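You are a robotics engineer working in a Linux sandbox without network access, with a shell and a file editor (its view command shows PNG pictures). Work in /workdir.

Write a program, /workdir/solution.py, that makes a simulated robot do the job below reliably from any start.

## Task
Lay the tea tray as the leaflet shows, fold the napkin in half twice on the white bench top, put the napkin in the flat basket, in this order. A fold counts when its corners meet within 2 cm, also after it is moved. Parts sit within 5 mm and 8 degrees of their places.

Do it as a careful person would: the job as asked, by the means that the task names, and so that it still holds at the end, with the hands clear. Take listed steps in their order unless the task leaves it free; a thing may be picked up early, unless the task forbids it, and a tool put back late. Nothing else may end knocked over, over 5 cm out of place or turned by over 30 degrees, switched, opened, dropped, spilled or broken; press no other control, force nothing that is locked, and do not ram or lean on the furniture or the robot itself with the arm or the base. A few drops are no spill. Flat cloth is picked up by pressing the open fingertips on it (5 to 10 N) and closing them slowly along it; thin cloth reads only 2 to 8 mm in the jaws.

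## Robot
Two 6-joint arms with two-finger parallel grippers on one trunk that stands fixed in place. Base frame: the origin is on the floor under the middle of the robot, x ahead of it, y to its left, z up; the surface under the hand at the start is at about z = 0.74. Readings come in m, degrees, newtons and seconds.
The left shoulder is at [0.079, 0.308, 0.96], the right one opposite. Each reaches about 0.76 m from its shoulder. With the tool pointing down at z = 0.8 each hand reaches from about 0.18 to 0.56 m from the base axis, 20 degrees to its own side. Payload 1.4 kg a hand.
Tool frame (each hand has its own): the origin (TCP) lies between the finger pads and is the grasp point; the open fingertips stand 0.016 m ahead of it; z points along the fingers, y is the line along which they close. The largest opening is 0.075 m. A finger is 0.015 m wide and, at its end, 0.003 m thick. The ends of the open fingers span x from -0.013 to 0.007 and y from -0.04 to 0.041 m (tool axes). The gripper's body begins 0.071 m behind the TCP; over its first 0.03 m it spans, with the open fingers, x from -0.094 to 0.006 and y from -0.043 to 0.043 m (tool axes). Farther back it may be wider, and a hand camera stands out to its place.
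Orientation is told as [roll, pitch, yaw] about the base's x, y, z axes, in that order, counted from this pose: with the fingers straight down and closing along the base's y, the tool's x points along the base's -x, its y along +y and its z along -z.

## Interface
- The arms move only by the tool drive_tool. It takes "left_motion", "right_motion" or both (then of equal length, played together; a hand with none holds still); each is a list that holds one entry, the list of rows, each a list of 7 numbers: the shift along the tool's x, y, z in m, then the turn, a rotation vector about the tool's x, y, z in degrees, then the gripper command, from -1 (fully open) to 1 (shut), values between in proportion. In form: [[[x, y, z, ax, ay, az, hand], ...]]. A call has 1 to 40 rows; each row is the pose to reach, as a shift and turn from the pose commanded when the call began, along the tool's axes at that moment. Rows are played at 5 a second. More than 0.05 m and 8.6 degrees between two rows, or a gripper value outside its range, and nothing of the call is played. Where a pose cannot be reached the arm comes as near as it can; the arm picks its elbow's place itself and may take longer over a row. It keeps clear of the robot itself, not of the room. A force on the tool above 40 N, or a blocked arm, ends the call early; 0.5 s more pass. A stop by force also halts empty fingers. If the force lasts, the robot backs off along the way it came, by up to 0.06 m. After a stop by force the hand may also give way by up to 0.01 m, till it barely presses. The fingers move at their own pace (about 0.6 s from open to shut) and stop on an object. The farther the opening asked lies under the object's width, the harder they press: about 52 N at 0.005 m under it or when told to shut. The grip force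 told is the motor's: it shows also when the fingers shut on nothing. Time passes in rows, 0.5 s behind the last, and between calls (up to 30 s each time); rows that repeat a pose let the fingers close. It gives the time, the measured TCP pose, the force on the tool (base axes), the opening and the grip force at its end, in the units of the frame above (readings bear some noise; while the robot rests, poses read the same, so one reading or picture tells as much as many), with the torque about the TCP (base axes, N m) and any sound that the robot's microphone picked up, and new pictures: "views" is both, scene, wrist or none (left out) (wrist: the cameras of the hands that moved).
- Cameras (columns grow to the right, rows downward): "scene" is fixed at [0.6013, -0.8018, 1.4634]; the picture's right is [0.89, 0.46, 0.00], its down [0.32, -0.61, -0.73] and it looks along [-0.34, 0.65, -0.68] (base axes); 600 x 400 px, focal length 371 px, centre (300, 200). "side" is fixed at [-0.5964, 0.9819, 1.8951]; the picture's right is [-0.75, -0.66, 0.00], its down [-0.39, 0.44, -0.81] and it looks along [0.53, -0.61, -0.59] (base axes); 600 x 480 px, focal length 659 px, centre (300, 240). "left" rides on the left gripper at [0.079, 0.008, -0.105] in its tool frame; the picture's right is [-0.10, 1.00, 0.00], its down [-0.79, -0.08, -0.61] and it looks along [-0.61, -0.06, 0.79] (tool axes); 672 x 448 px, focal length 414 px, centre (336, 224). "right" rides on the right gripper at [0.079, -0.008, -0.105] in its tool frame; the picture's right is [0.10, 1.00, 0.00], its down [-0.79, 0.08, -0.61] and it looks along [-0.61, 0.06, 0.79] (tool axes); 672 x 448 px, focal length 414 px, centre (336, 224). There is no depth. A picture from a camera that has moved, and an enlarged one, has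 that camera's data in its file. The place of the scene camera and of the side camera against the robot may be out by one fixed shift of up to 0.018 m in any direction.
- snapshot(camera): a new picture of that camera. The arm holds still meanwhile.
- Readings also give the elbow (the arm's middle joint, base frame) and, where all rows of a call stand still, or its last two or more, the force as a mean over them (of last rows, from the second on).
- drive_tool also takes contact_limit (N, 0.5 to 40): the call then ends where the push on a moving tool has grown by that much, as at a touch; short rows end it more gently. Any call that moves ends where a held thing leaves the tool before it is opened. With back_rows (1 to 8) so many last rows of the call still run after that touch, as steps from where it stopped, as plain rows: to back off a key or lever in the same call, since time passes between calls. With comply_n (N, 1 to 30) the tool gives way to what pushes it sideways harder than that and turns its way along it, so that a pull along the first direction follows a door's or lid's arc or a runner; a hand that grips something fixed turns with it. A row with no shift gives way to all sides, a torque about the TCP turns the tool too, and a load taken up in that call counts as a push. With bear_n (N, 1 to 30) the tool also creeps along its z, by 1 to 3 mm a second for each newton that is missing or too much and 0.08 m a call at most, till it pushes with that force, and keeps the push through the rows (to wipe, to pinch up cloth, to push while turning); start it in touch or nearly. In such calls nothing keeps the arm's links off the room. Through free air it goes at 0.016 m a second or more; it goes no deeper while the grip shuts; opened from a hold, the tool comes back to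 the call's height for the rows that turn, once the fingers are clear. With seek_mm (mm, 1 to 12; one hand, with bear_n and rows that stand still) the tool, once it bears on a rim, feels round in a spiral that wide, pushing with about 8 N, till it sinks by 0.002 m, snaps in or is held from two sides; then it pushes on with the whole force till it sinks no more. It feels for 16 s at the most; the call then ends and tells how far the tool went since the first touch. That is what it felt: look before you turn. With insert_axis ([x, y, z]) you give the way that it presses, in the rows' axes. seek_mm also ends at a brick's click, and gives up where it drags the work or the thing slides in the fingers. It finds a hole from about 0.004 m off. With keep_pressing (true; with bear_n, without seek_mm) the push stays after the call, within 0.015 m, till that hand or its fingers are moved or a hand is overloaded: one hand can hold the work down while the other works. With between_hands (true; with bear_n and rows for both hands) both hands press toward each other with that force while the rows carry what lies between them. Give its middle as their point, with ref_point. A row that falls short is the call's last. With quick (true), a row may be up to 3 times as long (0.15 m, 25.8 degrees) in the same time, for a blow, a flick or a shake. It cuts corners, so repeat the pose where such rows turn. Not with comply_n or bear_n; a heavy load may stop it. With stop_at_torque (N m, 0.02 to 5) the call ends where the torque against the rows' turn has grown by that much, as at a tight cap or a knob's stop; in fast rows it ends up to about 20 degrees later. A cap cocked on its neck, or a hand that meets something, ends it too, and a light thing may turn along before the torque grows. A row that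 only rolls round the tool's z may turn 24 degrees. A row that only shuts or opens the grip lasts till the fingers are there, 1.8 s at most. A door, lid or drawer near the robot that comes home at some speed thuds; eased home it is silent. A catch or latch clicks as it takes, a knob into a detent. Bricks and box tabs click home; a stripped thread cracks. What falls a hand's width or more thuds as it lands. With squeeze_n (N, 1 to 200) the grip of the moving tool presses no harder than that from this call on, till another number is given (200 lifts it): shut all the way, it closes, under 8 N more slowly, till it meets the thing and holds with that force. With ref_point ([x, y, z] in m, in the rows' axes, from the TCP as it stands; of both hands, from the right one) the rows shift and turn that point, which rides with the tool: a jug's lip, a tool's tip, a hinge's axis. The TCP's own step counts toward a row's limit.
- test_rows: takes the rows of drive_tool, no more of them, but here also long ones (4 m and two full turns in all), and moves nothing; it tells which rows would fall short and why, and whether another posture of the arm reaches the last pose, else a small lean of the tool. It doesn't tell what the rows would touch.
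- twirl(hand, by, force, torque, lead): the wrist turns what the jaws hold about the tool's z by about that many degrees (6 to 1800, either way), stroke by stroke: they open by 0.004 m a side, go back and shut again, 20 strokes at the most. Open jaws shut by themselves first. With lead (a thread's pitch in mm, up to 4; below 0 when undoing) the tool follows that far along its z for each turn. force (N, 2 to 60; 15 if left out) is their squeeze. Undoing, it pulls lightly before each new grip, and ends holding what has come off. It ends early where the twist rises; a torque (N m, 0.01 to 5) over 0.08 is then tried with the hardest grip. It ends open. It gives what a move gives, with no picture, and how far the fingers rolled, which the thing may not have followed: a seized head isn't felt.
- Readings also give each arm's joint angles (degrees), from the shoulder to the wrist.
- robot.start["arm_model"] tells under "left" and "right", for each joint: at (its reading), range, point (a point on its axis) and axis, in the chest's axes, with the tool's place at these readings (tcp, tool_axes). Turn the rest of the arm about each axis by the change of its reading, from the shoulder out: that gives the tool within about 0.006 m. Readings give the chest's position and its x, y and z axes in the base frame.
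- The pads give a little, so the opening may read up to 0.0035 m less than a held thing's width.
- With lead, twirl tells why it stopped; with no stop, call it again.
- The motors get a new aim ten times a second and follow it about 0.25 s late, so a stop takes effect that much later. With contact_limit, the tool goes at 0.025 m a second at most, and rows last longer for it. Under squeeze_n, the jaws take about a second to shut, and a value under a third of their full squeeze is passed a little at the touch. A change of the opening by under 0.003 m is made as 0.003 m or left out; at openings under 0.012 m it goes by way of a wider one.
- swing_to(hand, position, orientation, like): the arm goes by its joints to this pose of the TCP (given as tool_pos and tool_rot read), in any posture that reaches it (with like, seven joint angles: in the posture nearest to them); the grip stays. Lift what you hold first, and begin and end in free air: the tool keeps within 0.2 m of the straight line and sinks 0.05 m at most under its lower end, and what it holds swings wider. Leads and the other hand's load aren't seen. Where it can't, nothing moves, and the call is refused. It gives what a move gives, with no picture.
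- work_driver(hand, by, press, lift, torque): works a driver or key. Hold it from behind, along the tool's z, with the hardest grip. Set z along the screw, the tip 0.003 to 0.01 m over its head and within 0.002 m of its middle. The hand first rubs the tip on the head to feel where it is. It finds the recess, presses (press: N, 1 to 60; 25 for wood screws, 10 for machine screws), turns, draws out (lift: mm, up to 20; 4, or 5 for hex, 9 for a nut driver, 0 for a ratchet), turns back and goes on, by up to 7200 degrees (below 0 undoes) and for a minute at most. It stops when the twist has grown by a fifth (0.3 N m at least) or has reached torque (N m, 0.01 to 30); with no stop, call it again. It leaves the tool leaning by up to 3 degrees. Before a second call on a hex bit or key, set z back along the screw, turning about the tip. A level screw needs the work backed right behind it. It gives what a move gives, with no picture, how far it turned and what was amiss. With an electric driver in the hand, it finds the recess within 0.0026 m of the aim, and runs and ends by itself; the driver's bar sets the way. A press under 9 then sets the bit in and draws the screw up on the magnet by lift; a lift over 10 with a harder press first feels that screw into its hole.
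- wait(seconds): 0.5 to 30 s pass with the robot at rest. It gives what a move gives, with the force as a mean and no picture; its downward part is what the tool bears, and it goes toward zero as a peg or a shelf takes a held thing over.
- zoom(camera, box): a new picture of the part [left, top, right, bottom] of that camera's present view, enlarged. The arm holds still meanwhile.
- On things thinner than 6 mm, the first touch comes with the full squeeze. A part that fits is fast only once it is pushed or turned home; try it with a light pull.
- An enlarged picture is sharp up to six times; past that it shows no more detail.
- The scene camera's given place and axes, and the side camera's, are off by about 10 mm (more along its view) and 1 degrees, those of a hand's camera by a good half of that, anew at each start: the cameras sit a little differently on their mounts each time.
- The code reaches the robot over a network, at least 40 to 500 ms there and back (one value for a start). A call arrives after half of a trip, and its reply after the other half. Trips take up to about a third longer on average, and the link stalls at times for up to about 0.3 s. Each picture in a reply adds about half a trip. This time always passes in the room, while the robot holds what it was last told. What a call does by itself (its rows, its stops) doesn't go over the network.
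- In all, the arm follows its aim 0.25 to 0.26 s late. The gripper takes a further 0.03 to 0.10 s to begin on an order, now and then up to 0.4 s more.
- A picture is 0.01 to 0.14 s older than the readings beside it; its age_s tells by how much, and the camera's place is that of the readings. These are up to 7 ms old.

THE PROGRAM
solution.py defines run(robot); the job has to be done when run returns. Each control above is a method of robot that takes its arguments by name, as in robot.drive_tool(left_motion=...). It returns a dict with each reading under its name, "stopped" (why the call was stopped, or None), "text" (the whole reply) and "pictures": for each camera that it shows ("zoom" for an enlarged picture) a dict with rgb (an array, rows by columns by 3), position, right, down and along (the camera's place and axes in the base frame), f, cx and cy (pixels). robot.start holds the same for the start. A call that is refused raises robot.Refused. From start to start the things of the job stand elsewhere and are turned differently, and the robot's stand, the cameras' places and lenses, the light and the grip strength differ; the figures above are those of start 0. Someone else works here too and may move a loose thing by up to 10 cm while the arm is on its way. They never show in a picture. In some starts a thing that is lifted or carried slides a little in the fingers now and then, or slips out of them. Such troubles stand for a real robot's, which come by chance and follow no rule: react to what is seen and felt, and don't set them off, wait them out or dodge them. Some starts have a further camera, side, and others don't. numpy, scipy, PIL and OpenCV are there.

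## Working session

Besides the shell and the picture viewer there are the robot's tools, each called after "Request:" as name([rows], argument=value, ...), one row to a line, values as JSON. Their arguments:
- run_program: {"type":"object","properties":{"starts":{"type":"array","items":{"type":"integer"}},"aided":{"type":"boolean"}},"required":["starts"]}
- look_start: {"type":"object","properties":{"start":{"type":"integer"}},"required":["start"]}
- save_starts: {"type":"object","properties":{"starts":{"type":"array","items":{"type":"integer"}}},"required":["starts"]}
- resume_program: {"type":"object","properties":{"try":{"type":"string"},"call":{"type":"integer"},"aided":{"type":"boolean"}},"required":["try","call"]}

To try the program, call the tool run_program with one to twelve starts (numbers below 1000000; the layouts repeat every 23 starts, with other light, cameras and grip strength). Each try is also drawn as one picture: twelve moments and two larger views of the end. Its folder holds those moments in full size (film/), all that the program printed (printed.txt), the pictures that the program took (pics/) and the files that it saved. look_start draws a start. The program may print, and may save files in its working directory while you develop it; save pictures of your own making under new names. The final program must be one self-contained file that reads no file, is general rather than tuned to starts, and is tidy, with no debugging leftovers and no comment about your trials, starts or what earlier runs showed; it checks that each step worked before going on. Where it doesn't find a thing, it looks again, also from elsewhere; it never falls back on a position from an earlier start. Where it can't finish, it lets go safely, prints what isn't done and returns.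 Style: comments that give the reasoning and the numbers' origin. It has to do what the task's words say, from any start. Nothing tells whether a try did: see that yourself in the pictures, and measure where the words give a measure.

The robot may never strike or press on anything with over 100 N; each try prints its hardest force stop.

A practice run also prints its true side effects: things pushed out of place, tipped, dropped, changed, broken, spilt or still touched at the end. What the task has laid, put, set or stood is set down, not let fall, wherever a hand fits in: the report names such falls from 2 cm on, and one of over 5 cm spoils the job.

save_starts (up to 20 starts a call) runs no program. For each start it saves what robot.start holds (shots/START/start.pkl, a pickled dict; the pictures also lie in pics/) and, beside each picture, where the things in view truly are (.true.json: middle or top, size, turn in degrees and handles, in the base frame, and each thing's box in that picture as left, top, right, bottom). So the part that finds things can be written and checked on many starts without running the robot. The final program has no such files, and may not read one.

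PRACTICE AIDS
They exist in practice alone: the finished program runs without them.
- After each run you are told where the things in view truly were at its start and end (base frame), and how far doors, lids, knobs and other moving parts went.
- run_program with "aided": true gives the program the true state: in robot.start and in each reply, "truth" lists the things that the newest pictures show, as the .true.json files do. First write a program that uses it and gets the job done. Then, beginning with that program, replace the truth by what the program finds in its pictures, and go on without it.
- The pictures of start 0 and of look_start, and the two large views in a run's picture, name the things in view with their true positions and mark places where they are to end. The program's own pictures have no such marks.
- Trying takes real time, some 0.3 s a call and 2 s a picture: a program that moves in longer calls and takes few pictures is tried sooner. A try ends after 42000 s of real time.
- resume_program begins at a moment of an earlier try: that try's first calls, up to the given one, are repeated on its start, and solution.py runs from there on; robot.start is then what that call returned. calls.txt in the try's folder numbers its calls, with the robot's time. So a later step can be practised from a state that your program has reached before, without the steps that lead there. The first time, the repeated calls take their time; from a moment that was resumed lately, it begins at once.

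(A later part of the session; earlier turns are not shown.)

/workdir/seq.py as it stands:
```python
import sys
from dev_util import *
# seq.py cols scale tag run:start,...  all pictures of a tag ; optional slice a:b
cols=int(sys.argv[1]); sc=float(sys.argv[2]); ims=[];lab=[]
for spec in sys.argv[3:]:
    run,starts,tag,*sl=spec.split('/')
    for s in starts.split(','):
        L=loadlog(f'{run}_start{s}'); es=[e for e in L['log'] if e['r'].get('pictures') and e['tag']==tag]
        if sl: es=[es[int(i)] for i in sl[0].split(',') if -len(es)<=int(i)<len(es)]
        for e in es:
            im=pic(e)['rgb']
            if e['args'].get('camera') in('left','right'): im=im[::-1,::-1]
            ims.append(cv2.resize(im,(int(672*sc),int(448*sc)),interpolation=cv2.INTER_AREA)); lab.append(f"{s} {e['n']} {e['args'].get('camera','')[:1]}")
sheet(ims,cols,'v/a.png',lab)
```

Request:
run_program(starts=[100,101,102,103,104,106,107,108,109,111,112,21], aided=true)

```text
start 100: the program ran to its end; ended at 309 s after 145 calls; force stops 0; side effects: none; picture: runs/040_start100/film.png
truly, at the start (base frame, m): tea tray middle [0.321, 0.421, 0.748], turned -77.0 degrees; clay teapot middle [0.54, 0.249, 0.773], turned 10.0 degrees; tea tin middle [0.62, 0.45, 0.774], turned -54.0 degrees; small cup middle [0.296, 0.226, 0.768], turned -7.0 degrees; small cup middle [0.508, -0.215, 0.768], turned -23.0 degrees; small cup middle [0.513, -0.429, 0.768], turned -31.0 degrees; tea strainer middle [0.602, -0.327, 0.758], turned 117.0 degrees; teapot lid middle [0.499, -0.301, 0.753], turned -85.0 degrees; napkin middle [0.384, -0.001, 0.74], its own corners [[0.229, 0.158, 0.742], [0.226, -0.145, 0.741], [0.53, -0.153, 0.741], [0.532, 0.149, 0.741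]], 100% lying open; white bench top top [0.528, 0.0, 0.74], turned -90.0 degrees; napkin basket top [0.299, -0.322, 0.744], turned -93.0 degrees; flat basket middle [0.299, -0.322, 0.754], turned -93.0 degrees
truly, at the end (base frame, m): tea tray middle [0.321, 0.421, 0.748], turned -77.0 degrees; clay teapot middle [0.54, 0.249, 0.773], turned 10.0 degrees; tea tin middle [0.62, 0.45, 0.774], turned -54.0 degrees; small cup middle [0.296, 0.226, 0.768], turned -7.0 degrees; small cup middle [0.508, -0.215, 0.768], turned -23.0 degrees; small cup middle [0.513, -0.429, 0.768], turned -31.0 degrees; tea strainer middle [0.602, -0.327, 0.758], turned 117.0 degrees; teapot lid middle [0.499, -0.301, 0.753], turned -85.0 degrees; napkin middle [0.295, -0.321, 0.748], its own corners [[0.367, -0.238, 0.746], [0.358, -0.242, 0.746], [0.359, -0.242, 0.745], [0.365, -0.264, 0.748]], 27% lying open; white bench top top [0.528, 0.0, 0.74], turned -90.0 degrees; napkin basket top [0.299, -0.322, 0.744], turned -93.0 degrees; flat basket middle [0.299, -0.322, 0.754], turned -93.0 degrees

start 101: the program ran to its end; ended at 266 s after 131 calls; force stops 0; side effects: tea napkin is still touched; picture: runs/040_start101/film.png
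truly, at the start (base frame, m): tea tray middle [0.347, 0.134, 0.748], turned -180.0 degrees; clay teapot middle [0.567, 0.177, 0.773], turned 82.0 degrees; tea tin middle [0.476, 0.33, 0.774], turned -168.0 degrees; small cup middle [0.585, 0.003, 0.768], turned -136.0 degrees; small cup middle [0.543, -0.553, 0.768], turned 179.0 degrees; small cup middle [0.573, -0.633, 0.768], turned -79.0 degrees; tea strainer middle [0.587, -0.145, 0.758], turned 49.0 degrees; teapot lid middle [0.605, -0.311, 0.753], turned -73.0 degrees; napkin middle [0.384, -0.151, 0.74], its own corners [[0.229, 0.008, 0.742], [0.226, -0.295, 0.741], [0.53, -0.303, 0.741], [0.532, -0.001, 0.741]], 100% lying open; white bench top top [0.528, -0.15, 0.74], turned -90.0 degrees; napkin basket top [0.306, -0.435, 0.744], turned -92.0 degrees; flat basket middle [0.306, -0.435, 0.754], turned -92.0 degrees
truly, at the end (base frame, m): tea tray middle [0.347, 0.134, 0.748], turned -180.0 degrees; clay teapot middle [0.567, 0.177, 0.773], turned 82.0 degrees; tea tin middle [0.476, 0.33, 0.774], turned -168.0 degrees; small cup middle [0.585, 0.003, 0.768], turned -136.0 degrees; small cup middle [0.543, -0.553, 0.768], turned 179.0 degrees; small cup middle [0.573, -0.633, 0.768], turned -79.0 degrees; tea strainer middle [0.587, -0.145, 0.759], turned 49.0 degrees; teapot lid middle [0.605, -0.311, 0.753], turned -73.0 degrees; napkin middle [0.382, -0.079, 0.742], its own corners [[0.448, 0.008, 0.741], [0.435, 0.006, 0.741], [0.436, -0.001, 0.741], [0.443, -0.002, 0.743]], 28% lying open; white bench top top [0.528, -0.15, 0.74], turned -90.0 degrees; napkin basket top [0.306, -0.435, 0.744], turned -92.0 degrees; flat basket middle [0.306, -0.435, 0.754], turned -92.0 degrees; leaflet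 middle [0.77, -0.099, 0.873], turned -89.0 degrees

start 102: the program ran to its end; ended at 311 s after 141 calls; force stops 0; side effects: none; picture: runs/040_start102/film.png
truly, at the start (base frame, m): tea tray middle [0.298, 0.346, 0.748], turned -91.0 degrees; clay teapot middle [0.528, 0.232, 0.773], turned -14.0 degrees; tea tin middle [0.709, 0.344, 0.774], turned 104.0 degrees; small cup middle [0.481, 0.455, 0.768], turned 46.0 degrees; small cup middle [0.549, -0.198, 0.768], turned 107.0 degrees; small cup middle [0.663, -0.268, 0.768], turned 169.0 degrees; tea strainer middle [0.456, -0.194, 0.758], turned 5.0 degrees; teapot lid middle [0.569, -0.456, 0.753], turned -9.0 degrees; napkin middle [0.384, -0.001, 0.74], its own corners [[0.229, 0.158, 0.742], [0.226, -0.145, 0.741], [0.53, -0.153, 0.741], [0.532, 0.149, 0.741]], 100% lying open; white bench top top [0.528, 0.0, 0.74], turned -90.0 degrees; napkin basket top [0.29, -0.309, 0.744], turned -86.0 degrees; flat basket middle [0.29, -0.309, 0.754], turned -86.0 degrees
truly, at the end (base frame, m): tea tray middle [0.298, 0.346, 0.748], turned -91.0 degrees; clay teapot middle [0.528, 0.232, 0.773], turned -14.0 degrees; tea tin middle [0.709, 0.344, 0.774], turned 104.0 degrees; small cup middle [0.481, 0.455, 0.768], turned 46.0 degrees; small cup middle [0.549, -0.198, 0.768], turned 107.0 degrees; small cup middle [0.663, -0.268, 0.768], turned 169.0 degrees; tea strainer middle [0.456, -0.194, 0.758], turned 5.0 degrees; teapot lid middle [0.569, -0.456, 0.753], turned -9.0 degrees; napkin middle [0.29, -0.291, 0.749], its own corners [[0.349, -0.212, 0.771], [0.354, -0.211, 0.762], [0.355, -0.211, 0.754], [0.357, -0.24, 0.748]], 28% lying open; white bench top top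 [0.528, 0.0, 0.74], turned -90.0 degrees; napkin basket top [0.29, -0.309, 0.744], turned -86.0 degrees; flat basket middle [0.29, -0.309, 0.754], turned -86.0 degrees

start 103: the program ran to its end; ended at 325 s after 144 calls; force stops 0; side effects: none; picture: runs/040_start103/film.png
truly, at the start (base frame, m): tea tray middle [0.373, 0.486, 0.748], turned 86.0 degrees; clay teapot middle [0.55, 0.246, 0.773], turned -9.0 degrees; tea tin middle [0.592, 0.383, 0.774], turned -148.0 degrees; small cup middle [0.625, 0.484, 0.768], turned -12.0 degrees; small cup middle [0.697, -0.273, 0.768], turned 96.0 degrees; small cup middle [0.554, -0.358, 0.768], turned 58.0 degrees; tea strainer middle [0.546, -0.449, 0.758], turned 82.0 degrees; teapot lid middle [0.456, -0.282, 0.753], turned -28.0 degrees; napkin middle [0.384, -0.001, 0.74], its own corners [[0.229, 0.158, 0.742], [0.226, -0.145, 0.741], [0.53, -0.153, 0.741], [0.532, 0.149, 0.741]], 100% lying open; white bench top top [0.528, 0.0, 0.74], turned -90.0 degrees; napkin basket top [0.283, -0.289, 0.744], turned -91.0 degrees; flat basket middle [0.283, -0.289, 0.754], turned -91.0 degrees
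truly, at the end (base frame, m): tea tray middle [0.373, 0.486, 0.748], turned 86.0 degrees; clay teapot middle [0.55, 0.246, 0.773], turned -9.0 degrees; tea tin middle [0.592, 0.383, 0.774], turned -148.0 degrees; small cup middle [0.625, 0.484, 0.768], turned -12.0 degrees; small cup middle [0.697, -0.273, 0.768], turned 96.0 degrees; small cup middle [0.554, -0.358, 0.768], turned 58.0 degrees; tea strainer middle [0.546, -0.449, 0.758], turned 82.0 degrees; teapot lid middle [0.456, -0.282, 0.753], turned -28.0 degrees; napkin middle [0.27, -0.273, 0.748], its own corners [[0.33, -0.196, 0.772], [0.334, -0.197, 0.769], [0.334, -0.197, 0.76], [0.335, -0.221, 0.75]], 28% lying open; white bench top top [0.528, 0.0, 0.74], turned -90.0 degrees; napkin basket top [0.283, -0.289, 0.744], turned -91.0 degrees; flat basket middle [0.283, -0.289, 0.754], turned -91.0 degrees

start 104: the program ran to its end; ended at 304 s after 145 calls; force stops 0; side effects: none; picture: runs/040_start104/film.png
truly, at the start (base frame, m): tea tray middle [0.365, 0.238, 0.748], turned -81.0 degrees; clay teapot middle [0.57, 0.172, 0.773], turned 180.0 degrees; tea tin middle [0.597, 0.432, 0.774], turned -125.0 degrees; small cup middle [0.55, 0.331, 0.768], turned -114.0 degrees; small cup middle [0.576, -0.349, 0.768], turned -113.0 degrees; small cup middle [0.656, -0.444, 0.768], turned 93.0 degrees; tea strainer middle [0.517, -0.475, 0.758], turned -150.0 degrees; teapot lid middle [0.565, -0.259, 0.753], turned 2.0 degrees; napkin middle [0.369, -0.112, 0.74], its own corners [[0.206, 0.038, 0.742], [0.219, -0.264, 0.741], [0.523, -0.256, 0.741], [0.509, 0.046, 0.741]], 100% lying open; white bench top top [0.528, -0.1, 0.74], turned -90.0 degrees; napkin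 basket top [0.294, -0.393, 0.744], turned -85.0 degrees; flat basket middle [0.294, -0.393, 0.754], turned -85.0 degrees
truly, at the end (base frame, m): tea tray middle [0.365, 0.238, 0.748], turned -81.0 degrees; clay teapot middle [0.57, 0.172, 0.773], turned 180.0 degrees; tea tin middle [0.597, 0.432, 0.774], turned -125.0 degrees; small cup middle [0.55, 0.331, 0.768], turned -114.0 degrees; small cup middle [0.576, -0.349, 0.768], turned -113.0 degrees; small cup middle [0.656, -0.444, 0.768], turned 93.0 degrees; tea strainer middle [0.517, -0.475, 0.758], turned -150.0 degrees; teapot lid middle [0.565, -0.259, 0.753], turned 2.0 degrees; napkin middle [0.294, -0.396, 0.747], its own corners [[0.351, -0.301, 0.747], [0.346, -0.307, 0.746], [0.346, -0.308, 0.745], [0.353, -0.327, 0.748]], 28% lying open; white bench top top [0.528, -0.1, 0.74], turned -90.0 degrees; napkin basket top [0.294, -0.393, 0.744], turned -85.0 degrees; flat basket middle [0.294, -0.393, 0.754], turned -85.0 degrees

start 106: the program ran to its end; ended at 277 s after 146 calls; force stops 0; side effects: none; picture: runs/040_start106/film.png
truly, at the start (base frame, m): tea tray middle [0.327, 0.254, 0.748], turned -98.0 degrees; clay teapot middle [0.534, 0.193, 0.773], turned -96.0 degrees; tea tin middle [0.606, 0.333, 0.774], turned -168.0 degrees; small cup middle [0.394, 0.486, 0.768], turned 21.0 degrees; small cup middle [0.506, -0.361, 0.768], turned -55.0 degrees; small cup middle [0.464, -0.528, 0.768], turned -45.0 degrees; tea strainer middle [0.67, -0.364, 0.758], turned -23.0 degrees; teapot lid middle [0.582, -0.125, 0.753], turned 14.0 degrees; napkin middle [0.363, -0.049, 0.74], its own corners [[0.215, 0.117, 0.742], [0.198, -0.185, 0.741], [0.501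, -0.208, 0.741], [0.518, 0.094, 0.741]], 100% lying open; white bench top top [0.528, -0.05, 0.74], turned -90.0 degrees; napkin basket top [0.325, -0.329, 0.744], turned -83.0 degrees; flat basket middle [0.325, -0.329, 0.754], turned -83.0 degrees
truly, at the end (base frame, m): tea tray middle [0.327, 0.254, 0.748], turned -98.0 degrees; clay teapot middle [0.534, 0.193, 0.773], turned -96.0 degrees; tea tin middle [0.606, 0.333, 0.774], turned -168.0 degrees; small cup middle [0.394, 0.486, 0.768], turned 21.0 degrees; small cup middle [0.506, -0.361, 0.768], turned -55.0 degrees; small cup middle [0.464, -0.528, 0.768], turned -45.0 degrees; tea strainer middle [0.67, -0.364, 0.758], turned -23.0 degrees; teapot lid middle [0.582, -0.125, 0.753], turned 14.0 degrees; napkin middle [0.34, -0.339, 0.749], its own corners [[0.408, -0.258, 0.746], [0.407, -0.262, 0.745], [0.408, -0.263, 0.745], [0.404, -0.277, 0.749]], 27% lying open; white bench top top [0.528, -0.05, 0.74], turned -90.0 degrees; napkin basket top [0.325, -0.329, 0.744], turned -83.0 degrees; flat basket middle [0.325, -0.329, 0.754], turned -83.0 degrees

start 107: the program ran to its end; ended at 275 s after 142 calls; force stops 0; side effects: none; picture: runs/040_start107/film.png
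truly, at the start (base frame, m): tea tray middle [0.349, 0.373, 0.748], turned -93.0 degrees; clay teapot middle [0.548, 0.276, 0.773], turned -7.0 degrees; tea tin middle [0.653, 0.472, 0.774], turned 126.0 degrees; small cup middle [0.346, 0.564, 0.768], turned 90.0 degrees; small cup middle [0.549, -0.23, 0.768], turned -78.0 degrees; small cup middle [0.615, -0.383, 0.768], turned 76.0 degrees; tea strainer middle [0.5, -0.408, 0.758], turned 124.0 degrees; teapot lid middle [0.671, -0.177, 0.753], turned -76.0 degrees; napkin middle [0.48, 0.044, 0.74], its own corners [[0.323, 0.2, 0.742], [0.324, -0.102, 0.741], [0.628, -0.106, 0.741], [0.627, 0.195, 0.741]], 100% lying open; white bench top top [0.578, 0.05, 0.74], turned -90.0 degrees; napkin basket top [0.351, -0.223, 0.744], turned -84.0 degrees; flat basket middle [0.351, -0.223, 0.754], turned -84.0 degrees
truly, at the end (base frame, m): tea tray middle [0.349, 0.373, 0.748], turned -93.0 degrees; clay teapot middle [0.548, 0.276, 0.773], turned -7.0 degrees; tea tin middle [0.653, 0.472, 0.774], turned 126.0 degrees; small cup middle [0.346, 0.564, 0.768], turned 90.0 degrees; small cup middle [0.549, -0.23, 0.768], turned -78.0 degrees; small cup middle [0.615, -0.383, 0.768], turned 76.0 degrees; tea strainer middle [0.5, -0.408, 0.758], turned 124.0 degrees; teapot lid middle [0.671, -0.177, 0.753], turned -76.0 degrees; napkin middle [0.351, -0.213, 0.748], its own corners [[0.42, -0.135, 0.746], [0.409, -0.124, 0.748], [0.409, -0.123, 0.745], [0.415, -0.154, 0.748]], 30% lying open; white bench top top [0.578, 0.05, 0.74], turned -90.0 degrees; napkin basket top [0.351, -0.223, 0.744], turned -84.0 degrees; flat basket middle [0.351, -0.223, 0.754], turned -84.0 degrees

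start 108: the program ran to its end; ended at 289 s after 146 calls; force stops 0; side effects: none; picture: runs/040_start108/film.png
truly, at the start (base frame, m): tea tray middle [0.301, 0.243, 0.748], turned -93.0 degrees; clay teapot middle [0.504, 0.232, 0.773], turned -14.0 degrees; tea tin middle [0.486, 0.484, 0.774], turned 78.0 degrees; small cup middle [0.471, 0.403, 0.768], turned 0.0 degrees; small cup middle [0.513, -0.262, 0.768], turned -95.0 degrees; small cup middle [0.579, -0.177, 0.768], turned 157.0 degrees; tea strainer middle [0.474, -0.385, 0.758], turned -111.0 degrees; teapot lid middle [0.582, -0.354, 0.753], turned 156.0 degrees; napkin middle [0.384, -0.051, 0.74], its own corners [[0.229, 0.108, 0.742], [0.226, -0.195, 0.741], [0.53, -0.203, 0.741], [0.532, 0.099, 0.741]], 100% lying open; white bench top top [0.528, -0.05, 0.74], turned -90.0 degrees; napkin basket top [0.287, -0.361, 0.744], turned -91.0 degrees; flat basket middle [0.287, -0.361, 0.754], turned -91.0 degrees
truly, at the end (base frame, m): tea tray middle [0.301, 0.243, 0.748], turned -93.0 degrees; clay teapot middle [0.504, 0.232, 0.773], turned -14.0 degrees; tea tin middle [0.486, 0.484, 0.774], turned 78.0 degrees; small cup middle [0.471, 0.403, 0.768], turned 0.0 degrees; small cup middle [0.513, -0.262, 0.768], turned -95.0 degrees; small cup middle [0.579, -0.177, 0.768], turned 157.0 degrees; tea strainer middle [0.474, -0.385, 0.758], turned -111.0 degrees; teapot lid middle [0.582, -0.354, 0.753], turned 156.0 degrees; napkin middle [0.291, -0.357, 0.748], its own corners [[0.359, -0.273, 0.745], [0.369, -0.29, 0.746], [0.369, -0.296, 0.745], [0.351, -0.294, 0.748]], 28% lying open; white bench top top [0.528, -0.05, 0.74], turned -90.0 degrees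; napkin basket top [0.287, -0.361, 0.744], turned -91.0 degrees; flat basket middle [0.287, -0.361, 0.754], turned -91.0 degrees

start 109: the program ran to its end; ended at 258 s after 138 calls; force stops 0; side effects: none; picture: runs/040_start109/film.png
truly, at the start (base frame, m): tea tray middle [0.338, 0.159, 0.748], turned -89.0 degrees; clay teapot middle [0.54, 0.09, 0.773], turned -6.0 degrees; tea tin middle [0.569, 0.233, 0.774], turned 167.0 degrees; small cup middle [0.62, 0.362, 0.768], turned -169.0 degrees; small cup middle [0.561, -0.378, 0.768], turned 162.0 degrees; small cup middle [0.576, -0.536, 0.768], turned -111.0 degrees; tea strainer middle [0.627, -0.142, 0.758], turned 85.0 degrees; teapot lid middle [0.714, -0.371, 0.753], turned 5.0 degrees; napkin middle [0.385, -0.148, 0.74], its own corners [[0.231, 0.011, 0.742], [0.226, -0.291, 0.741], [0.53, -0.301, 0.741], [0.534, 0.001, 0.741]], 100% lying open; white bench top top [0.578, -0.15, 0.74], turned -90.0 degrees; napkin basket top [0.359, -0.46, 0.744], turned -91.0 degrees; flat basket middle [0.359, -0.46, 0.754], turned -91.0 degrees
truly, at the end (base frame, m): tea tray middle [0.338, 0.159, 0.748], turned -89.0 degrees; clay teapot middle [0.54, 0.09, 0.773], turned -6.0 degrees; tea tin middle [0.569, 0.233, 0.774], turned 167.0 degrees; small cup middle [0.62, 0.362, 0.768], turned -169.0 degrees; small cup middle [0.561, -0.378, 0.768], turned 162.0 degrees; small cup middle [0.576, -0.536, 0.768], turned -111.0 degrees; tea strainer middle [0.627, -0.142, 0.758], turned 85.0 degrees; teapot lid middle [0.714, -0.371, 0.753], turned 5.0 degrees; napkin middle [0.364, -0.457, 0.747], its own corners [[0.439, -0.396, 0.747], [0.44, -0.373, 0.747], [0.438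, -0.375, 0.745], [0.422, -0.4, 0.748]], 30% lying open; white bench top top [0.578, -0.15, 0.74], turned -90.0 degrees; napkin basket top [0.359, -0.46, 0.744], turned -91.0 degrees; flat basket middle [0.359, -0.46, 0.754], turned -91.0 degrees

start 111: the program ran to its end; ended at 291 s after 143 calls; force stops 0; side effects: none; picture: runs/040_start111/film.png
truly, at the start (base frame, m): tea tray middle [0.363, 0.283, 0.748], turned -90.0 degrees; clay teapot middle [0.565, 0.188, 0.773], turned 3.0 degrees; tea tin middle [0.764, 0.268, 0.774], turned -118.0 degrees; small cup middle [0.487, 0.484, 0.768], turned 100.0 degrees; small cup middle [0.535, -0.304, 0.768], turned -117.0 degrees; small cup middle [0.53, -0.396, 0.768], turned -152.0 degrees; tea strainer middle [0.714, -0.318, 0.758], turned -98.0 degrees; teapot lid middle [0.741, -0.41, 0.753], turned -84.0 degrees; napkin middle [0.45, -0.064, 0.74], its own corners [[0.304, 0.103, 0.742], [0.284, -0.198, 0.741], [0.587, -0.225, 0.741], [0.607, 0.077, 0.741]], 100% lying open; white bench top top [0.578, -0.05, 0.74], turned -90.0 degrees; napkin basket top [0.342, -0.336, 0.744], turned -84.0 degrees; flat basket middle [0.342, -0.336, 0.754], turned -84.0 degrees
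truly, at the end (base frame, m): tea tray middle [0.363, 0.283, 0.748], turned -90.0 degrees; clay teapot middle [0.565, 0.188, 0.773], turned 3.0 degrees; tea tin middle [0.764, 0.268, 0.774], turned -118.0 degrees; small cup middle [0.487, 0.484, 0.768], turned 100.0 degrees; small cup middle [0.535, -0.304, 0.768], turned -117.0 degrees; small cup middle [0.53, -0.396, 0.768], turned -152.0 degrees; tea strainer middle [0.714, -0.318, 0.758], turned -98.0 degrees; teapot lid middle [0.741, -0.41, 0.753], turned -84.0 degrees; napkin middle [0.349, -0.338, 0.747], its own corners [[0.423, -0.264, 0.746], [0.428, -0.271, 0.746], [0.428, -0.27, 0.745], [0.419, -0.285, 0.748]], 28% lying open; white bench top top [0.578, -0.05, 0.74], turned -90.0 degrees; napkin basket top [0.341, -0.338, 0.744], turned -85.0 degrees; flat basket middle [0.341, -0.338, 0.754], turned -85.0 degrees

start 112: the program ran to its end; ended at 324 s after 152 calls; force stops 0; side effects: none; picture: runs/040_start112/film.png
truly, at the start (base frame, m): tea tray middle [0.319, 0.146, 0.748], turned -95.0 degrees; clay teapot middle [0.534, 0.163, 0.773], turned 176.0 degrees; tea tin middle [0.436, 0.324, 0.774], turned -13.0 degrees; small cup middle [0.615, 0.332, 0.768], turned -129.0 degrees; small cup middle [0.578, -0.316, 0.768], turned 22.0 degrees; small cup middle [0.478, -0.533, 0.768], turned 161.0 degrees; tea strainer middle [0.479, -0.415, 0.758], turned -75.0 degrees; teapot lid middle [0.579, -0.586, 0.753], turned -72.0 degrees; napkin middle [0.457, -0.143, 0.74], its own corners [[0.295, 0.008, 0.742], [0.306, -0.293, 0.741], [0.608, -0.289, 0.741], [0.599, 0.012, 0.741]], 100% lying open; white bench top top [0.528, -0.15, 0.74], turned -90.0 degrees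; napkin basket top [0.32, -0.442, 0.744], turned -91.0 degrees; flat basket middle [0.32, -0.442, 0.754], turned -91.0 degrees
truly, at the end (base frame, m): tea tray middle [0.319, 0.146, 0.748], turned -95.0 degrees; clay teapot middle [0.534, 0.163, 0.773], turned 176.0 degrees; tea tin middle [0.436, 0.324, 0.774], turned -13.0 degrees; small cup middle [0.615, 0.332, 0.768], turned -129.0 degrees; small cup middle [0.578, -0.316, 0.768], turned 22.0 degrees; small cup middle [0.478, -0.533, 0.768], turned 161.0 degrees; tea strainer middle [0.479, -0.415, 0.758], turned -75.0 degrees; teapot lid middle [0.579, -0.586, 0.753], turned -72.0 degrees; napkin middle [0.321, -0.445, 0.748], its own corners [[0.397, -0.372, 0.746], [0.395, -0.371, 0.745], [0.393, -0.366, 0.745], [0.393, -0.396, 0.748]], 28% lying open; white bench top top [0.528, -0.15, 0.74], turned -90.0 degrees; napkin basket top [0.32, -0.442, 0.744], turned -91.0 degrees; flat basket middle [0.32, -0.442, 0.754], turned -91.0 degrees

start 21: the program ran to its end; ended at 270 s after 143 calls; force stops 0; side effects: none; picture: runs/040_start21/film.png
truly, at the start (base frame, m): tea tray middle [0.368, 0.238, 0.748], turned -90.0 degrees; clay teapot middle [0.573, 0.18, 0.773], turned 1.0 degrees; tea tin middle [0.377, 0.45, 0.774], turned -75.0 degrees; small cup middle [0.547, 0.374, 0.768], turned 33.0 degrees; small cup middle [0.628, -0.204, 0.768], turned -59.0 degrees; small cup middle [0.593, -0.466, 0.768], turned -101.0 degrees; tea strainer middle [0.585, -0.317, 0.758], turned -25.0 degrees; teapot lid middle [0.368, -0.515, 0.753], turned -49.0 degrees; napkin middle [0.415, -0.046, 0.74], its own corners [[0.26, 0.112, 0.742], [0.257, -0.19, 0.741], [0.561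, -0.198, 0.741], [0.563, 0.104, 0.741]], 100% lying open; white bench top top [0.578, -0.05, 0.74], turned -90.0 degrees; napkin basket top [0.366, -0.32, 0.744], turned -92.0 degrees; flat basket middle [0.366, -0.32, 0.754], turned -92.0 degrees; leaflet middle [0.754, 0.064, 0.873], turned -90.0 degrees
truly, at the end (base frame, m): tea tray middle [0.368, 0.238, 0.748], turned -90.0 degrees; clay teapot middle [0.573, 0.18, 0.773], turned 1.0 degrees; tea tin middle [0.377, 0.45, 0.774], turned -75.0 degrees; small cup middle [0.547, 0.374, 0.768], turned 33.0 degrees; small cup middle [0.628, -0.204, 0.768], turned -59.0 degrees; small cup middle [0.593, -0.466, 0.768], turned -101.0 degrees; tea strainer middle [0.585, -0.317, 0.758], turned -25.0 degrees; teapot lid middle [0.368, -0.515, 0.753], turned -49.0 degrees; napkin middle [0.362, -0.326, 0.75], its own corners [[0.452, -0.274, 0.745], [0.408, -0.239, 0.747], [0.426, -0.242, 0.745], [0.444, -0.291, 0.746]], 29% lying open; white bench top top [0.578, -0.05, 0.74], turned -90.0 degrees; napkin basket top [0.366, -0.32, 0.744], turned -92.0 degrees; flat basket middle [0.366, -0.32, 0.754], turned -92.0 degrees
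```

```bash
cd /workdir; for d in runs/040_start*; do echo == ${d##*start}; grep -E "VARI|strip|low |packet|gripped|down|done|entry| in |basket|GAVE|hand|plan|Error" $d/trace.txt | sed 's/ at \[[^]]*\]//; s/ 7[45]\.[0-9]//' | cut -c1-120; done
```

```text
== 100
2 VARIANT 0 20 0.064 22 74
34 strip [306,152,2] [302,150,1] [0,150,1] [4,144,2] 75.1 
68 down [0,-1,-17] [-4,-2,-16] [1,7,15] [4,-4,17] MAX 34 2.2 2.0 
71 low [1,3,-12] [-3,2,-11] [-1,3,11] [2,-7,12] MAX 25 2.2 20.0 
74 VARIANT 0 20 0.064 22 74
79 packet [3,0,-2] [0,-2,-1] [-5,5,0] [3,-3,2] MAX 11 75.1 152
90 gripped [2,0,-2] [-3,-2,-2] [-9,5,-1] [10,-2,4] MAX 20 2.5 
91 down [-1,-1,-1] [-4,-3,-1] [-9,4,0] [14,-1,3] MAX 23 2.5 
95 done [0,-1,-2] [-4,-3,-2] [-9,5,-1] [12,-1,4] MAX 21 39.4 
95 VARIANT 1 38 0.052 18 74
99 packet [0,-1,-2] [-4,-3,-2] [-7,6,-1] [12,-3,4] MAX 21 74.5 151
111 gripped [0,-1,-1] [-5,-3,-1] [-9,5,0] [13,-2,3] MAX 23 2.5 
112 down [-1,-1,-1] [-5,-3,-1] [-9,6,0] [14,-2,3] MAX 24 2.5 
116 done [1,-1,-1] [-6,-3,-1] [-9,5,-1] [14,-1,3] MAX 24 40.3 
116 VARIANT 2 38 0.06 23 74
120 packet [1,-1,-1] [-6,-3,-1] [-9,5,-1] [14,-1,3] MAX 24 75.1 154
133 gripped [2,-1,-1] [-6,-3,-1] [-11,5,-1] [14,-1,3] MAX 25 2.5 
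136 entry [-1,-2,-1] [-4,5,-1] [4,11,-1] [1,-14,3] MAX 25 2.5 
139 in [-3,4,-1] [-4,4,0] [4,9,0] [3,-17,2] MAX 26 2.5 
142 basket [-3,4,-1] [-4,4,0] [4,9,0] [3,-17,2] MAX 26 74.5 
== 101
2 VARIANT 1 38 0.052 18 74
34 strip [300,154,2] [298,152,1] [-5,148,1] [-2,143,2] 75.0 
67 down [0,-4,-14] [-8,-4,-12] [1,9,13] [7,-1,13] MAX 29 2.1 1.8 
70 low [1,-3,-9] [-6,-2,-6] [0,8,7] [5,-2,8] MAX 19 2.1 20.2 
73 VARIANT 1 38 0.052 18 74
76 packet [3,-5,-1] [-4,-4,-1] [-4,8,-1] [5,1,2] MAX 14 75.0 153
87 the right hand has not got hold of the napkin
88 gripped [3,-5,-1] [-4,-4,-1] [-4,8,-1] [5,1,2] MAX 14 0.0 
89 down [3,-5,-1] [-5,-4,-1] [-3,8,-1] [5,1,2] MAX 14 0.0 
93 done [3,-5,-1] [-5,-4,-1] [-3,8,-1] [5,1,2] MAX 14 40.5 
93 VARIANT 2 38 0.06 23 74
97 packet [3,-5,-1] [-5,-4,-1] [-3,8,-1] [5,2,2] MAX 14 75.0 152
110 the right hand has not got hold of the napkin
111 gripped [3,-5,-1] [-5,-4,-1] [-3,8,-1] [5,2,2] MAX 14 0.0 
112 down [3,-5,-1] [-5,-4,-1] [-3,8,-1] [5,2,2] MAX 14 0.0 
116 done [3,-5,-1] [-5,-4,-1] [-3,8,-1] [5,2,2] MAX 14 40.3 
116 VARIANT 3 30 0.056 20 35
120 packet [3,-5,-1] [-4,-5,-1] [-4,8,-1] [5,2,2] MAX 14 75.0 151
131 GAVE UP the right hand has not got hold of the napkin ['run2499', 'run2535', 'stow2409', 'take_crease2117', 'check_c
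== 102
2 VARIANT 2 38 0.06 23 74
35 strip [299,158,2] [296,155,1] [-6,149,1] [-2,143,2] 75.0 
69 down [2,-4,-14] [-4,-4,-13] [-1,9,12] [3,-1,15] MAX 28 2.1 1.8 
72 low [3,-2,-9] [-2,-2,-8] [-2,7,7] [1,-3,10] MAX 19 2.1 19.8 
75 VARIANT 2 38 0.06 23 74
80 packet [5,-4,-1] [-1,-5,0] [-4,10,-1] [0,0,2] MAX 16 74.7 150
90 gripped [0,-5,-1] [-6,-5,-1] [-9,8,-1] [15,2,3] MAX 25 2.7 
91 down [-2,-4,-1] [-6,-4,-1] [-8,7,-1] [17,1,3] MAX 25 2.4 
95 done [-2,-4,-1] [-6,-5,-1] [-8,7,-1] [16,2,3] MAX 24 39.6 
95 VARIANT 3 30 0.056 20 35
98 packet [-2,-3,-1] [-6,-5,-1] [-8,7,-1] [16,1,3] MAX 24 74.4 158
110 gripped [-2,-2,-1] [-6,-2,-1] [-10,4,0] [18,-1,2] MAX 28 2.1 
111 down [-3,4,-1] [-6,3,-1] [-9,-1,0] [17,-5,3] MAX 26 1.8 
115 done [-2,4,-1] [-6,3,-1] [-8,-2,0] [16,-5,3] MAX 24 40.2 
115 VARIANT 0 20 0.064 22 74
118 packet [-1,4,-1] [-6,3,-1] [-8,-1,0] [15,-7,3] MAX 24 75.0 174
128 gripped [-4,4,-1] [-8,3,-1] [-11,-1,0] [23,-5,2] MAX 33 1.8 
131 entry [4,3,-1] [4,7,-1] [-1,11,0] [-8,-22,2] MAX 33 1.8 
134 in [2,7,-5] [1,7,3] [-4,7,12] [2,-22,-11] MAX 37 1.8 
137 basket [2,7,-5] [1,7,3] [-4,7,12] [2,-22,-11] MAX 37 74.7 
== 103
2 VARIANT 3 30 0.056 20 35
36 strip [300,149,2] [298,147,1] [-5,151,1] [-2,145,2] 74.9 
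67 down [-2,-4,-15] [-6,-2,-13] [2,8,13] [6,-2,15] MAX 31 2.3 2.0 
70 low [-2,0,-9] [-6,1,-7] [1,4,7] [6,-5,9] MAX 20 2.3 19.9 
73 VARIANT 3 30 0.056 20 35
76 packet [1,-3,-1] [-4,-2,0] [-2,6,0] [5,-1,2] MAX 10 74.9 149
88 gripped [1,0,-2] [-3,2,-1] [-4,4,1] [6,-6,2] MAX 13 2.7 
89 down [1,2,-1] [-3,4,0] [-5,1,0] [7,-7,2] MAX 14 2.7 
93 done [1,2,-1] [-4,3,0] [-5,2,0] [8,-7,2] MAX 16 40.2 
93 VARIANT 0 20 0.064 22 74
96 packet [1,2,-1] [-4,3,0] [-5,2,0] [8,-7,2] MAX 16 74.9 167
108 gripped [-2,3,-2] [-7,4,-1] [-6,1,1] [15,-7,2] MAX 24 2.0 
109 down [-3,2,-2] [-7,3,-1] [-8,0,1] [18,-5,2] MAX 26 2.0 
113 done [-3,2,-1] [-7,3,0] [-8,0,0] [18,-5,2] MAX 27 39.8 
113 VARIANT 1 38 0.052 18 74
118 packet [-3,2,-1] [-7,3,0] [-8,1,0] [18,-6,2] MAX 27 74.9 170
132 gripped [-3,2,-1] [-8,3,0] [-9,0,0] [20,-5,2] MAX 30 2.0 
135 entry [2,4,-1] [4,8,0] [0,9,0] [-7,-21,2] MAX 31 2.0 
138 in [1,6,-3] [1,6,6] [-3,7,9] [2,-18,-13] MAX 33 2.0 
141 basket [1,6,-3] [1,6,6] [-3,7,9] [2,-18,-13] MAX 33 74.5 
== 104
2 VARIANT 0 20 0.064 22 74
32 strip [304,149,2] [302,146,1] [-1,143,1] [3,144,1] 74.5 
66 down [3,-5,-14] [-2,-4,-13] [-3,7,14] [2,1,14] MAX 31 2.0 1.8 
69 low [3,-3,-9] [-2,-2,-8] [-4,5,9] [2,-1,9] MAX 20 2.0 20.0 
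72 VARIANT 0 20 0.064 22 74
77 packet [4,-5,-1] [1,-3,0] [-7,6,0] [2,2,2] MAX 15 75.1 152
92 gripped [4,-1,-1] [-2,-1,0] [-11,5,0] [9,-3,2] MAX 21 2.5 
93 down [3,-1,-2] [-2,-1,-1] [-11,5,-1] [9,-3,3] MAX 21 2.5 
97 done [3,-1,-1] [-2,-1,0] [-11,5,0] [10,-3,2] MAX 22 40.1 
97 VARIANT 1 38 0.052 18 74
101 packet [3,-1,-1] [-2,-1,0] [-11,6,0] [10,-4,2] MAX 22 75.1 150
113 gripped [2,-1,-1] [-3,-1,0] [-11,5,0] [12,-4,2] MAX 25 2.3 
114 down [2,-1,-1] [-3,-1,0] [-12,5,0] [14,-3,2] MAX 27 2.3 
118 done [1,-1,-1] [-4,-1,0] [-12,5,0] [14,-3,2] MAX 27 39.8 
118 VARIANT 2 38 0.06 23 74
122 packet [1,-1,-1] [-4,-1,0] [-12,5,0] [14,-3,2] MAX 27 74.9 153
133 gripped [2,-2,-1] [-4,-1,0] [-11,5,0] [14,-2,2] MAX 26 2.3 
136 entry [-1,-1,-1] [-1,4,0] [3,11,0] [-1,-14,2] MAX 26 2.3 
139 in [-3,3,-2] [-3,5,-1] [4,10,0] [2,-17,2] MAX 27 2.3 
142 basket [-3,3,-2] [-3,4,-1] [3,9,0] [2,-17,2] MAX 26 74.7 
== 106
2 VARIANT 1 38 0.052 18 74
35 strip [298,153,2] [296,149,1] [-7,151,1] [-4,144,2] 74.9 
67 down [0,0,-17] [-3,-2,-16] [0,7,15] [2,-5,18] MAX 34 2.0 2.0 
70 low [1,3,-12] [-2,2,-11] [0,4,11] [1,-9,13] MAX 27 2.0 20.1 
73 VARIANT 1 38 0.052 18 74
78 packet [5,2,-1] [2,0,-1] [-8,2,-1] [0,-4,2] MAX 13 74.6 147
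92 gripped [2,1,-1] [-1,-1,-1] [-7,5,0] [6,-4,2] MAX 16 2.6 
93 down [0,-2,-1] [-3,-4,-1] [-6,8,-1] [9,-1,2] MAX 17 2.6 
97 done [0,-3,-1] [-3,-4,-1] [-5,8,-1] [7,-1,2] MAX 15 39.6 
97 VARIANT 2 38 0.06 23 74
101 packet [0,-3,-1] [-3,-4,-1] [-4,8,-1] [7,-1,2] MAX 15 74.6 149
114 gripped [-1,-3,-1] [-4,-4,-1] [-6,8,-1] [10,-1,2] MAX 18 2.6 
115 down [-2,-4,-1] [-5,-5,-1] [-8,7,-1] [15,1,2] MAX 23 2.6 
119 done [-1,-4,-1] [-4,-5,-1] [-7,7,-1] [13,2,2] MAX 21 40.3 
119 VARIANT 3 30 0.056 20 35
123 packet [-1,-4,-1] [-5,-5,-1] [-7,8,-1] [13,1,2] MAX 21 74.9 140
134 gripped [-1,0,-1] [-4,-1,-1] [-7,5,0] [12,-3,2] MAX 20 3.0 
137 entry [0,1,-1] [-1,4,-1] [4,7,0] [-3,-12,3] MAX 20 2.6 
140 in [2,2,-1] [1,4,-1] [1,7,0] [-4,-12,3] MAX 19 2.6 
143 basket [2,2,-1] [1,3,-1] [2,7,0] [-4,-11,3] MAX 19 74.9 
== 107
2 VARIANT 2 38 0.06 23 74
36 strip [301,159,2] [299,158,1] [-3,157,1] [2,148,2] 75.0 
68 down [2,-6,-12] [-7,-2,-9] [0,11,8] [5,-2,12] MAX 26 2.0 1.8 
71 low [3,-5,-9] [-6,0,-4] [-1,10,5] [3,-5,8] MAX 19 2.0 19.7 
74 VARIANT 2 38 0.06 23 74
77 packet [5,-5,-1] [-4,0,-1] [-5,8,-1] [3,-3,2] MAX 16 75.0 162
89 gripped [2,-3,-1] [-7,0,0] [-7,5,0] [11,-1,2] MAX 19 2.2 
90 down [0,-3,-1] [-7,0,0] [-6,5,0] [13,-2,2] MAX 20 2.2 
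94 done [0,-3,-1] [-7,0,0] [-6,5,0] [12,-2,2] MAX 19 40.1 
94 VARIANT 3 30 0.056 20 35
97 packet [0,-3,-1] [-7,0,0] [-6,5,0] [12,-2,2] MAX 19 75.0 166
106 gripped [-1,-1,-1] [-7,2,0] [-5,3,0] [13,-3,2] MAX 20 2.3 
107 down [-1,0,-1] [-7,1,0] [-5,2,0] [13,-3,2] MAX 20 2.2 
111 done [-1,-1,-1] [-8,1,0] [-4,3,0] [13,-3,2] MAX 20 40.5 
111 VARIANT 0 20 0.064 22 74
117 packet [-1,-1,-1] [-8,1,0] [-4,3,0] [13,-3,2] MAX 20 75.0 161
130 gripped [-2,-1,-2] [-9,1,-1] [-5,3,-1] [16,-3,3] MAX 25 2.3 
133 entry [0,3,-1] [1,9,0] [3,4,0] [-5,-16,2] MAX 25 2.3 
136 in [-3,11,-2] [-3,11,1] [7,-2,-1] [0,-20,1] MAX 31 2.4 
139 basket [-3,11,-2] [-3,10,1] [7,-2,-1] [0,-20,1] MAX 31 75.0 
== 108
2 VARIANT 3 30 0.056 20 35
34 strip [299,159,2] [296,156,1] [-7,149,1] [-3,145,2] 74.7 
69 down [4,-6,-16] [-3,-3,-14] [-2,10,14] [1,-2,16] MAX 33 2.1 1.9 
72 low [5,-2,-11] [-2,1,-8] [-3,6,8] [1,-5,10] MAX 22 2.1 19.8 
75 VARIANT 3 30 0.056 20 35
78 packet [7,-6,-1] [1,-3,-1] [-5,11,0] [-2,-1,1] MAX 21 75.0 150
89 gripped [7,1,-1] [1,3,0] [-6,5,0] [-2,-8,1] MAX 14 2.7 
90 down [9,2,-1] [3,3,0] [-8,4,0] [-4,-9,1] MAX 17 2.7 
94 done [9,1,-1] [2,3,0] [-7,4,0] [-4,-8,1] MAX 15 39.6 
94 VARIANT 0 20 0.064 22 74
98 packet [9,1,-1] [2,3,0] [-7,4,0] [-4,-8,1] MAX 15 74.6 147
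112 gripped [5,2,-1] [-1,3,0] [-10,3,0] [5,-8,2] MAX 19 12.0 
113 down [6,3,-1] [0,4,0] [-10,1,0] [4,-8,2] MAX 17 11.8 
117 done [6,2,-1] [-1,4,0] [-11,2,0] [6,-8,2] MAX 20 40.3 
117 VARIANT 1 38 0.052 18 74
121 packet [6,2,-1] [0,4,0] [-11,3,0] [5,-9,2] MAX 20 75.0 152
134 gripped [5,3,-1] [-1,4,0] [-11,2,0] [7,-9,2] MAX 21 11.7 
137 entry [2,-6,-1] [4,0,0] [4,11,0] [-9,-6,2] MAX 21 11.6 
140 in [7,-7,-1] [7,-1,0] [-3,15,-1] [-12,-7,2] MAX 25 11.6 
143 basket [7,-8,-1] [7,-2,0] [-3,15,-1] [-11,-6,2] MAX 25 74.6 
== 109
2 VARIANT 0 20 0.064 22 74
36 strip [297,158,2] [296,156,1] [-7,153,1] [-4,147,2] 74.9 
65 down [-5,-8,-13] [-7,-4,-11] [4,12,11] [8,0,12] MAX 32 1.9 1.9 
68 low [-3,-5,-7] [-6,-1,-5] [2,9,5] [7,-2,8] MAX 19 1.9 20.2 
71 VARIANT 0 20 0.064 22 74
74 packet [-2,-9,-1] [-5,-4,0] [1,10,-1] [6,2,1] MAX 19 74.9 151
84 gripped [-8,-1,-1] [-10,2,0] [2,5,0] [17,-6,2] MAX 28 2.4 
85 down [-9,-1,-1] [-12,2,0] [2,4,0] [19,-5,2] MAX 31 2.4 
89 done [-10,-2,-2] [-12,1,0] [3,5,0] [18,-4,1] MAX 30 40.3 
89 VARIANT 1 38 0.052 18 74
93 packet [-10,0,-2] [-12,3,0] [4,4,0] [17,-7,1] MAX 30 74.9 166
105 gripped [-9,0,-2] [-11,3,0] [5,4,0] [15,-7,1] MAX 28 2.9 
106 down [-10,1,-2] [-11,4,-1] [6,3,1] [15,-8,2] MAX 29 2.6 
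110 done [-9,0,-2] [-12,3,0] [6,4,0] [14,-8,1] MAX 28 40.3 
110 VARIANT 2 38 0.06 23 74
114 packet [-9,0,-2] [-12,3,0] [6,5,0] [14,-8,1] MAX 28 74.9 166
126 gripped [-8,5,-2] [-11,8,-1] [5,4,1] [14,-18,2] MAX 35 7.4 
129 entry [5,9,-2] [8,11,-1] [3,-8,1] [-15,-13,2] MAX 33 4.3 
132 in [4,11,-2] [6,13,0] [4,-10,0] [-13,-13,1] MAX 32 4.3 
135 basket [3,11,-2] [5,13,0] [4,-10,0] [-13,-14,1] MAX 32 74.6 
== 111
2 VARIANT 1 38 0.052 18 74
34 strip [303,156,2] [299,152,1] [-4,148,1] [1,144,2] 74.9 
70 down [0,-3,-15] [-7,-1,-14] [1,8,14] [6,-3,15] MAX 30 2.2 1.9 
73 low [2,0,-9] [-5,2,-8] [-1,4,8] [4,-6,9] MAX 20 2.2 19.7 
76 VARIANT 1 38 0.052 18 74
81 packet [4,-2,-1] [-3,-1,-1] [-4,5,0] [4,-2,2] MAX 10 74.6 152
91 gripped [1,-3,-1] [-6,-1,-1] [-8,5,0] [14,-1,2] MAX 22 1.9 
92 down [-1,-3,-1] [-8,-2,-1] [-9,5,0] [18,1,1] MAX 27 1.9 
96 done [0,-4,-1] [-8,-2,-1] [-9,4,0] [17,2,1] MAX 26 39.8 
96 VARIANT 2 38 0.06 23 74
100 packet [0,-4,-1] [-8,-2,-1] [-9,4,0] [17,2,1] MAX 26 74.9 153
112 gripped [-1,-4,-1] [-8,-2,-1] [-9,5,0] [18,1,1] MAX 26 2.2 
113 down [-1,-3,-1] [-8,-2,-1] [-9,5,0] [19,1,1] MAX 27 2.2 
117 done [-1,-3,-1] [-8,-2,-1] [-9,5,0] [18,1,1] MAX 27 39.6 
117 VARIANT 3 30 0.056 20 35
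121 packet [-2,-3,-1] [-8,-2,-1] [-9,5,0] [18,0,1] MAX 27 74.4 152
131 gripped [-1,-1,-2] [-6,2,-1] [-10,1,1] [16,-2,2] MAX 25 2.9 
134 entry [0,0,-1] [2,5,0] [1,9,0] [-3,-15,2] MAX 25 2.6 
137 in [4,4,-1] [4,2,0] [0,9,1] [-8,-14,0] MAX 24 2.9 
140 basket [4,2,-1] [4,1,0] [-1,9,0] [-7,-12,2] MAX 21 74.9 
== 112
2 VARIANT 2 38 0.06 23 74
42 strip [300,152,2] [297,150,1] [-5,153,1] [-1,146,2] 74.8 
77 down [-2,-2,-15] [-4,0,-14] [1,7,14] [6,-4,15] MAX 31 2.1 1.9 
80 low [-1,1,-9] [-3,3,-8] [0,3,9] [5,-8,9] MAX 21 2.1 19.7 
83 VARIANT 2 38 0.06 23 74
88 packet [1,-1,-2] [-1,1,-1] [-4,5,1] [4,-5,2] MAX 12 75.0 153
98 gripped [-2,0,-2] [-3,1,-1] [-7,3,1] [11,-4,2] MAX 19 2.1 
99 down [-2,0,-2] [-5,1,-1] [-6,3,1] [13,-4,2] MAX 20 1.9 
103 done [-3,-1,-2] [-4,1,-1] [-7,2,1] [13,-3,2] MAX 20 39.9 
103 VARIANT 3 30 0.056 20 35
107 packet [-3,-1,-2] [-4,1,-1] [-7,3,1] [13,-3,2] MAX 20 75.0 157
117 gripped [-2,0,-2] [-4,2,-1] [-6,2,1] [13,-5,2] MAX 20 3.2 
118 down [-1,0,-1] [-4,1,0] [-7,0,0] [13,-1,2] MAX 20 2.7 
122 done [-2,0,-1] [-4,1,0] [-7,0,0] [13,-1,2] MAX 19 39.9 
122 VARIANT 0 20 0.064 22 74
126 packet [-2,0,-1] [-4,2,0] [-7,1,0] [12,-3,2] MAX 19 74.8 159
140 gripped [-6,0,-2] [-7,1,-1] [-7,2,1] [19,-3,2] MAX 26 2.5 
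143 entry [-1,6,-2] [0,9,-1] [1,8,-1] [-1,-23,3] MAX 31 2.7 
146 in [-3,13,-1] [-1,7,0] [2,5,0] [1,-24,2] MAX 37 2.7 
149 basket [-2,10,-1] [0,5,-1] [2,4,0] [-1,-20,2] MAX 30 75.0 
== 21
2 VARIANT 3 30 0.056 20 35
34 strip [300,155,2] [297,152,1] [-5,153,1] [-2,146,2] 75.0 
65 down [-4,-2,-15] [-5,-9,-13] [3,13,13] [6,-2,15] MAX 34 2.0 1.8 
68 low [-3,2,-9] [-4,-4,-7] [2,9,7] [5,-7,9] MAX 21 2.0 19.8 
71 VARIANT 3 30 0.056 20 35
74 packet [-4,-1,-1] [-4,-8,0] [0,10,-1] [7,-1,1] MAX 18 75.0 151
86 gripped [-5,2,-1] [-6,-4,0] [2,7,0] [9,-6,1] MAX 16 2.5 
87 down [-5,3,-1] [-7,-3,0] [2,7,0] [9,-6,2] MAX 16 2.5 
91 done [-4,3,-1] [-5,-3,0] [2,6,0] [6,-6,1] MAX 13 40.3 
91 VARIANT 0 20 0.064 22 74
95 packet [-4,3,-1] [-4,-4,0] [2,6,0] [7,-5,1] MAX 13 75.0 157
110 gripped [-16,-1,-1] [-16,-6,2] [9,10,-1] [24,-3,1] MAX 40 2.5 
111 down [-19,-2,-1] [-21,-8,1] [14,13,-1] [26,-2,0] MAX 47 2.5 
115 done [-17,-4,-1] [-19,-9,1] [13,14,-1] [22,-1,1] MAX 42 39.5 
115 VARIANT 1 38 0.052 18 74
119 packet [-17,-3,-1] [-19,-9,1] [14,14,-1] [22,-1,1] MAX 42 74.5 155
131 gripped [-19,-4,-1] [-20,-9,1] [12,13,-1] [27,0,1] MAX 48 3.5 
134 entry [-6,19,-1] [-12,19,1] [15,-12,-1] [3,-26,1] MAX 48 3.0 
137 in [-7,21,-1] [-25,23,2] [21,-13,-1] [12,-31,0] MAX 66 3.0 
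140 basket [-7,19,-1] [-25,22,1] [20,-12,-1] [13,-29,0] MAX 63 75.0 
```

```bash
cd /workdir; grep -h " basket " runs/040_start{100,102,103,104,106,107,108,109,111,112,21}/trace.txt | cut -c1-100; python3 seq.py 4 0.5 040/106,111/gripped/2 040/106,111/entry 040/106,111/in 040/106,111/basketview 040/101/gripped 040/101/packetview/0 040/103/basketview
```

```text
142 basket [-3,4,-1] [-4,4,0] [4,9,0] [3,-17,2] at [59,74,6] MAX 26 74.9 74.5 
137 basket [2,7,-5] [1,7,3] [-4,7,12] [2,-22,-11] at [75,82,19] MAX 37 75.0 74.7 
141 basket [1,6,-3] [1,6,6] [-3,7,9] [2,-18,-13] at [49,87,23] MAX 33 74.9 74.5 
142 basket [-3,3,-2] [-3,4,-1] [3,9,0] [2,-17,2] at [63,76,7] MAX 26 75.1 74.7 
143 basket [2,2,-1] [1,3,-1] [2,7,0] [-4,-11,3] at [91,50,6] MAX 19 74.9 74.9 
139 basket [-3,11,-2] [-3,10,1] [7,-2,-1] [0,-20,1] at [77,80,7] MAX 31 75.0 75.0 
143 basket [7,-8,-1] [7,-2,0] [-3,15,-1] [-11,-6,2] at [82,68,6] MAX 25 74.7 74.6 
135 basket [3,11,-2] [5,13,0] [4,-10,0] [-13,-14,1] at [78,76,7] MAX 32 74.9 74.6 
140 basket [4,2,-1] [4,1,0] [-1,9,0] [-7,-12,2] at [93,52,6] MAX 21 74.9 74.9 
149 basket [-2,10,-1] [0,5,-1] [2,4,0] [-1,-20,2] at [75,65,6] MAX 30 74.8 75.0 
140 basket [-7,19,-1] [-25,22,1] [20,-12,-1] [13,-29,0] at [64,65,6] MAX 63 74.7 75.0 
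```

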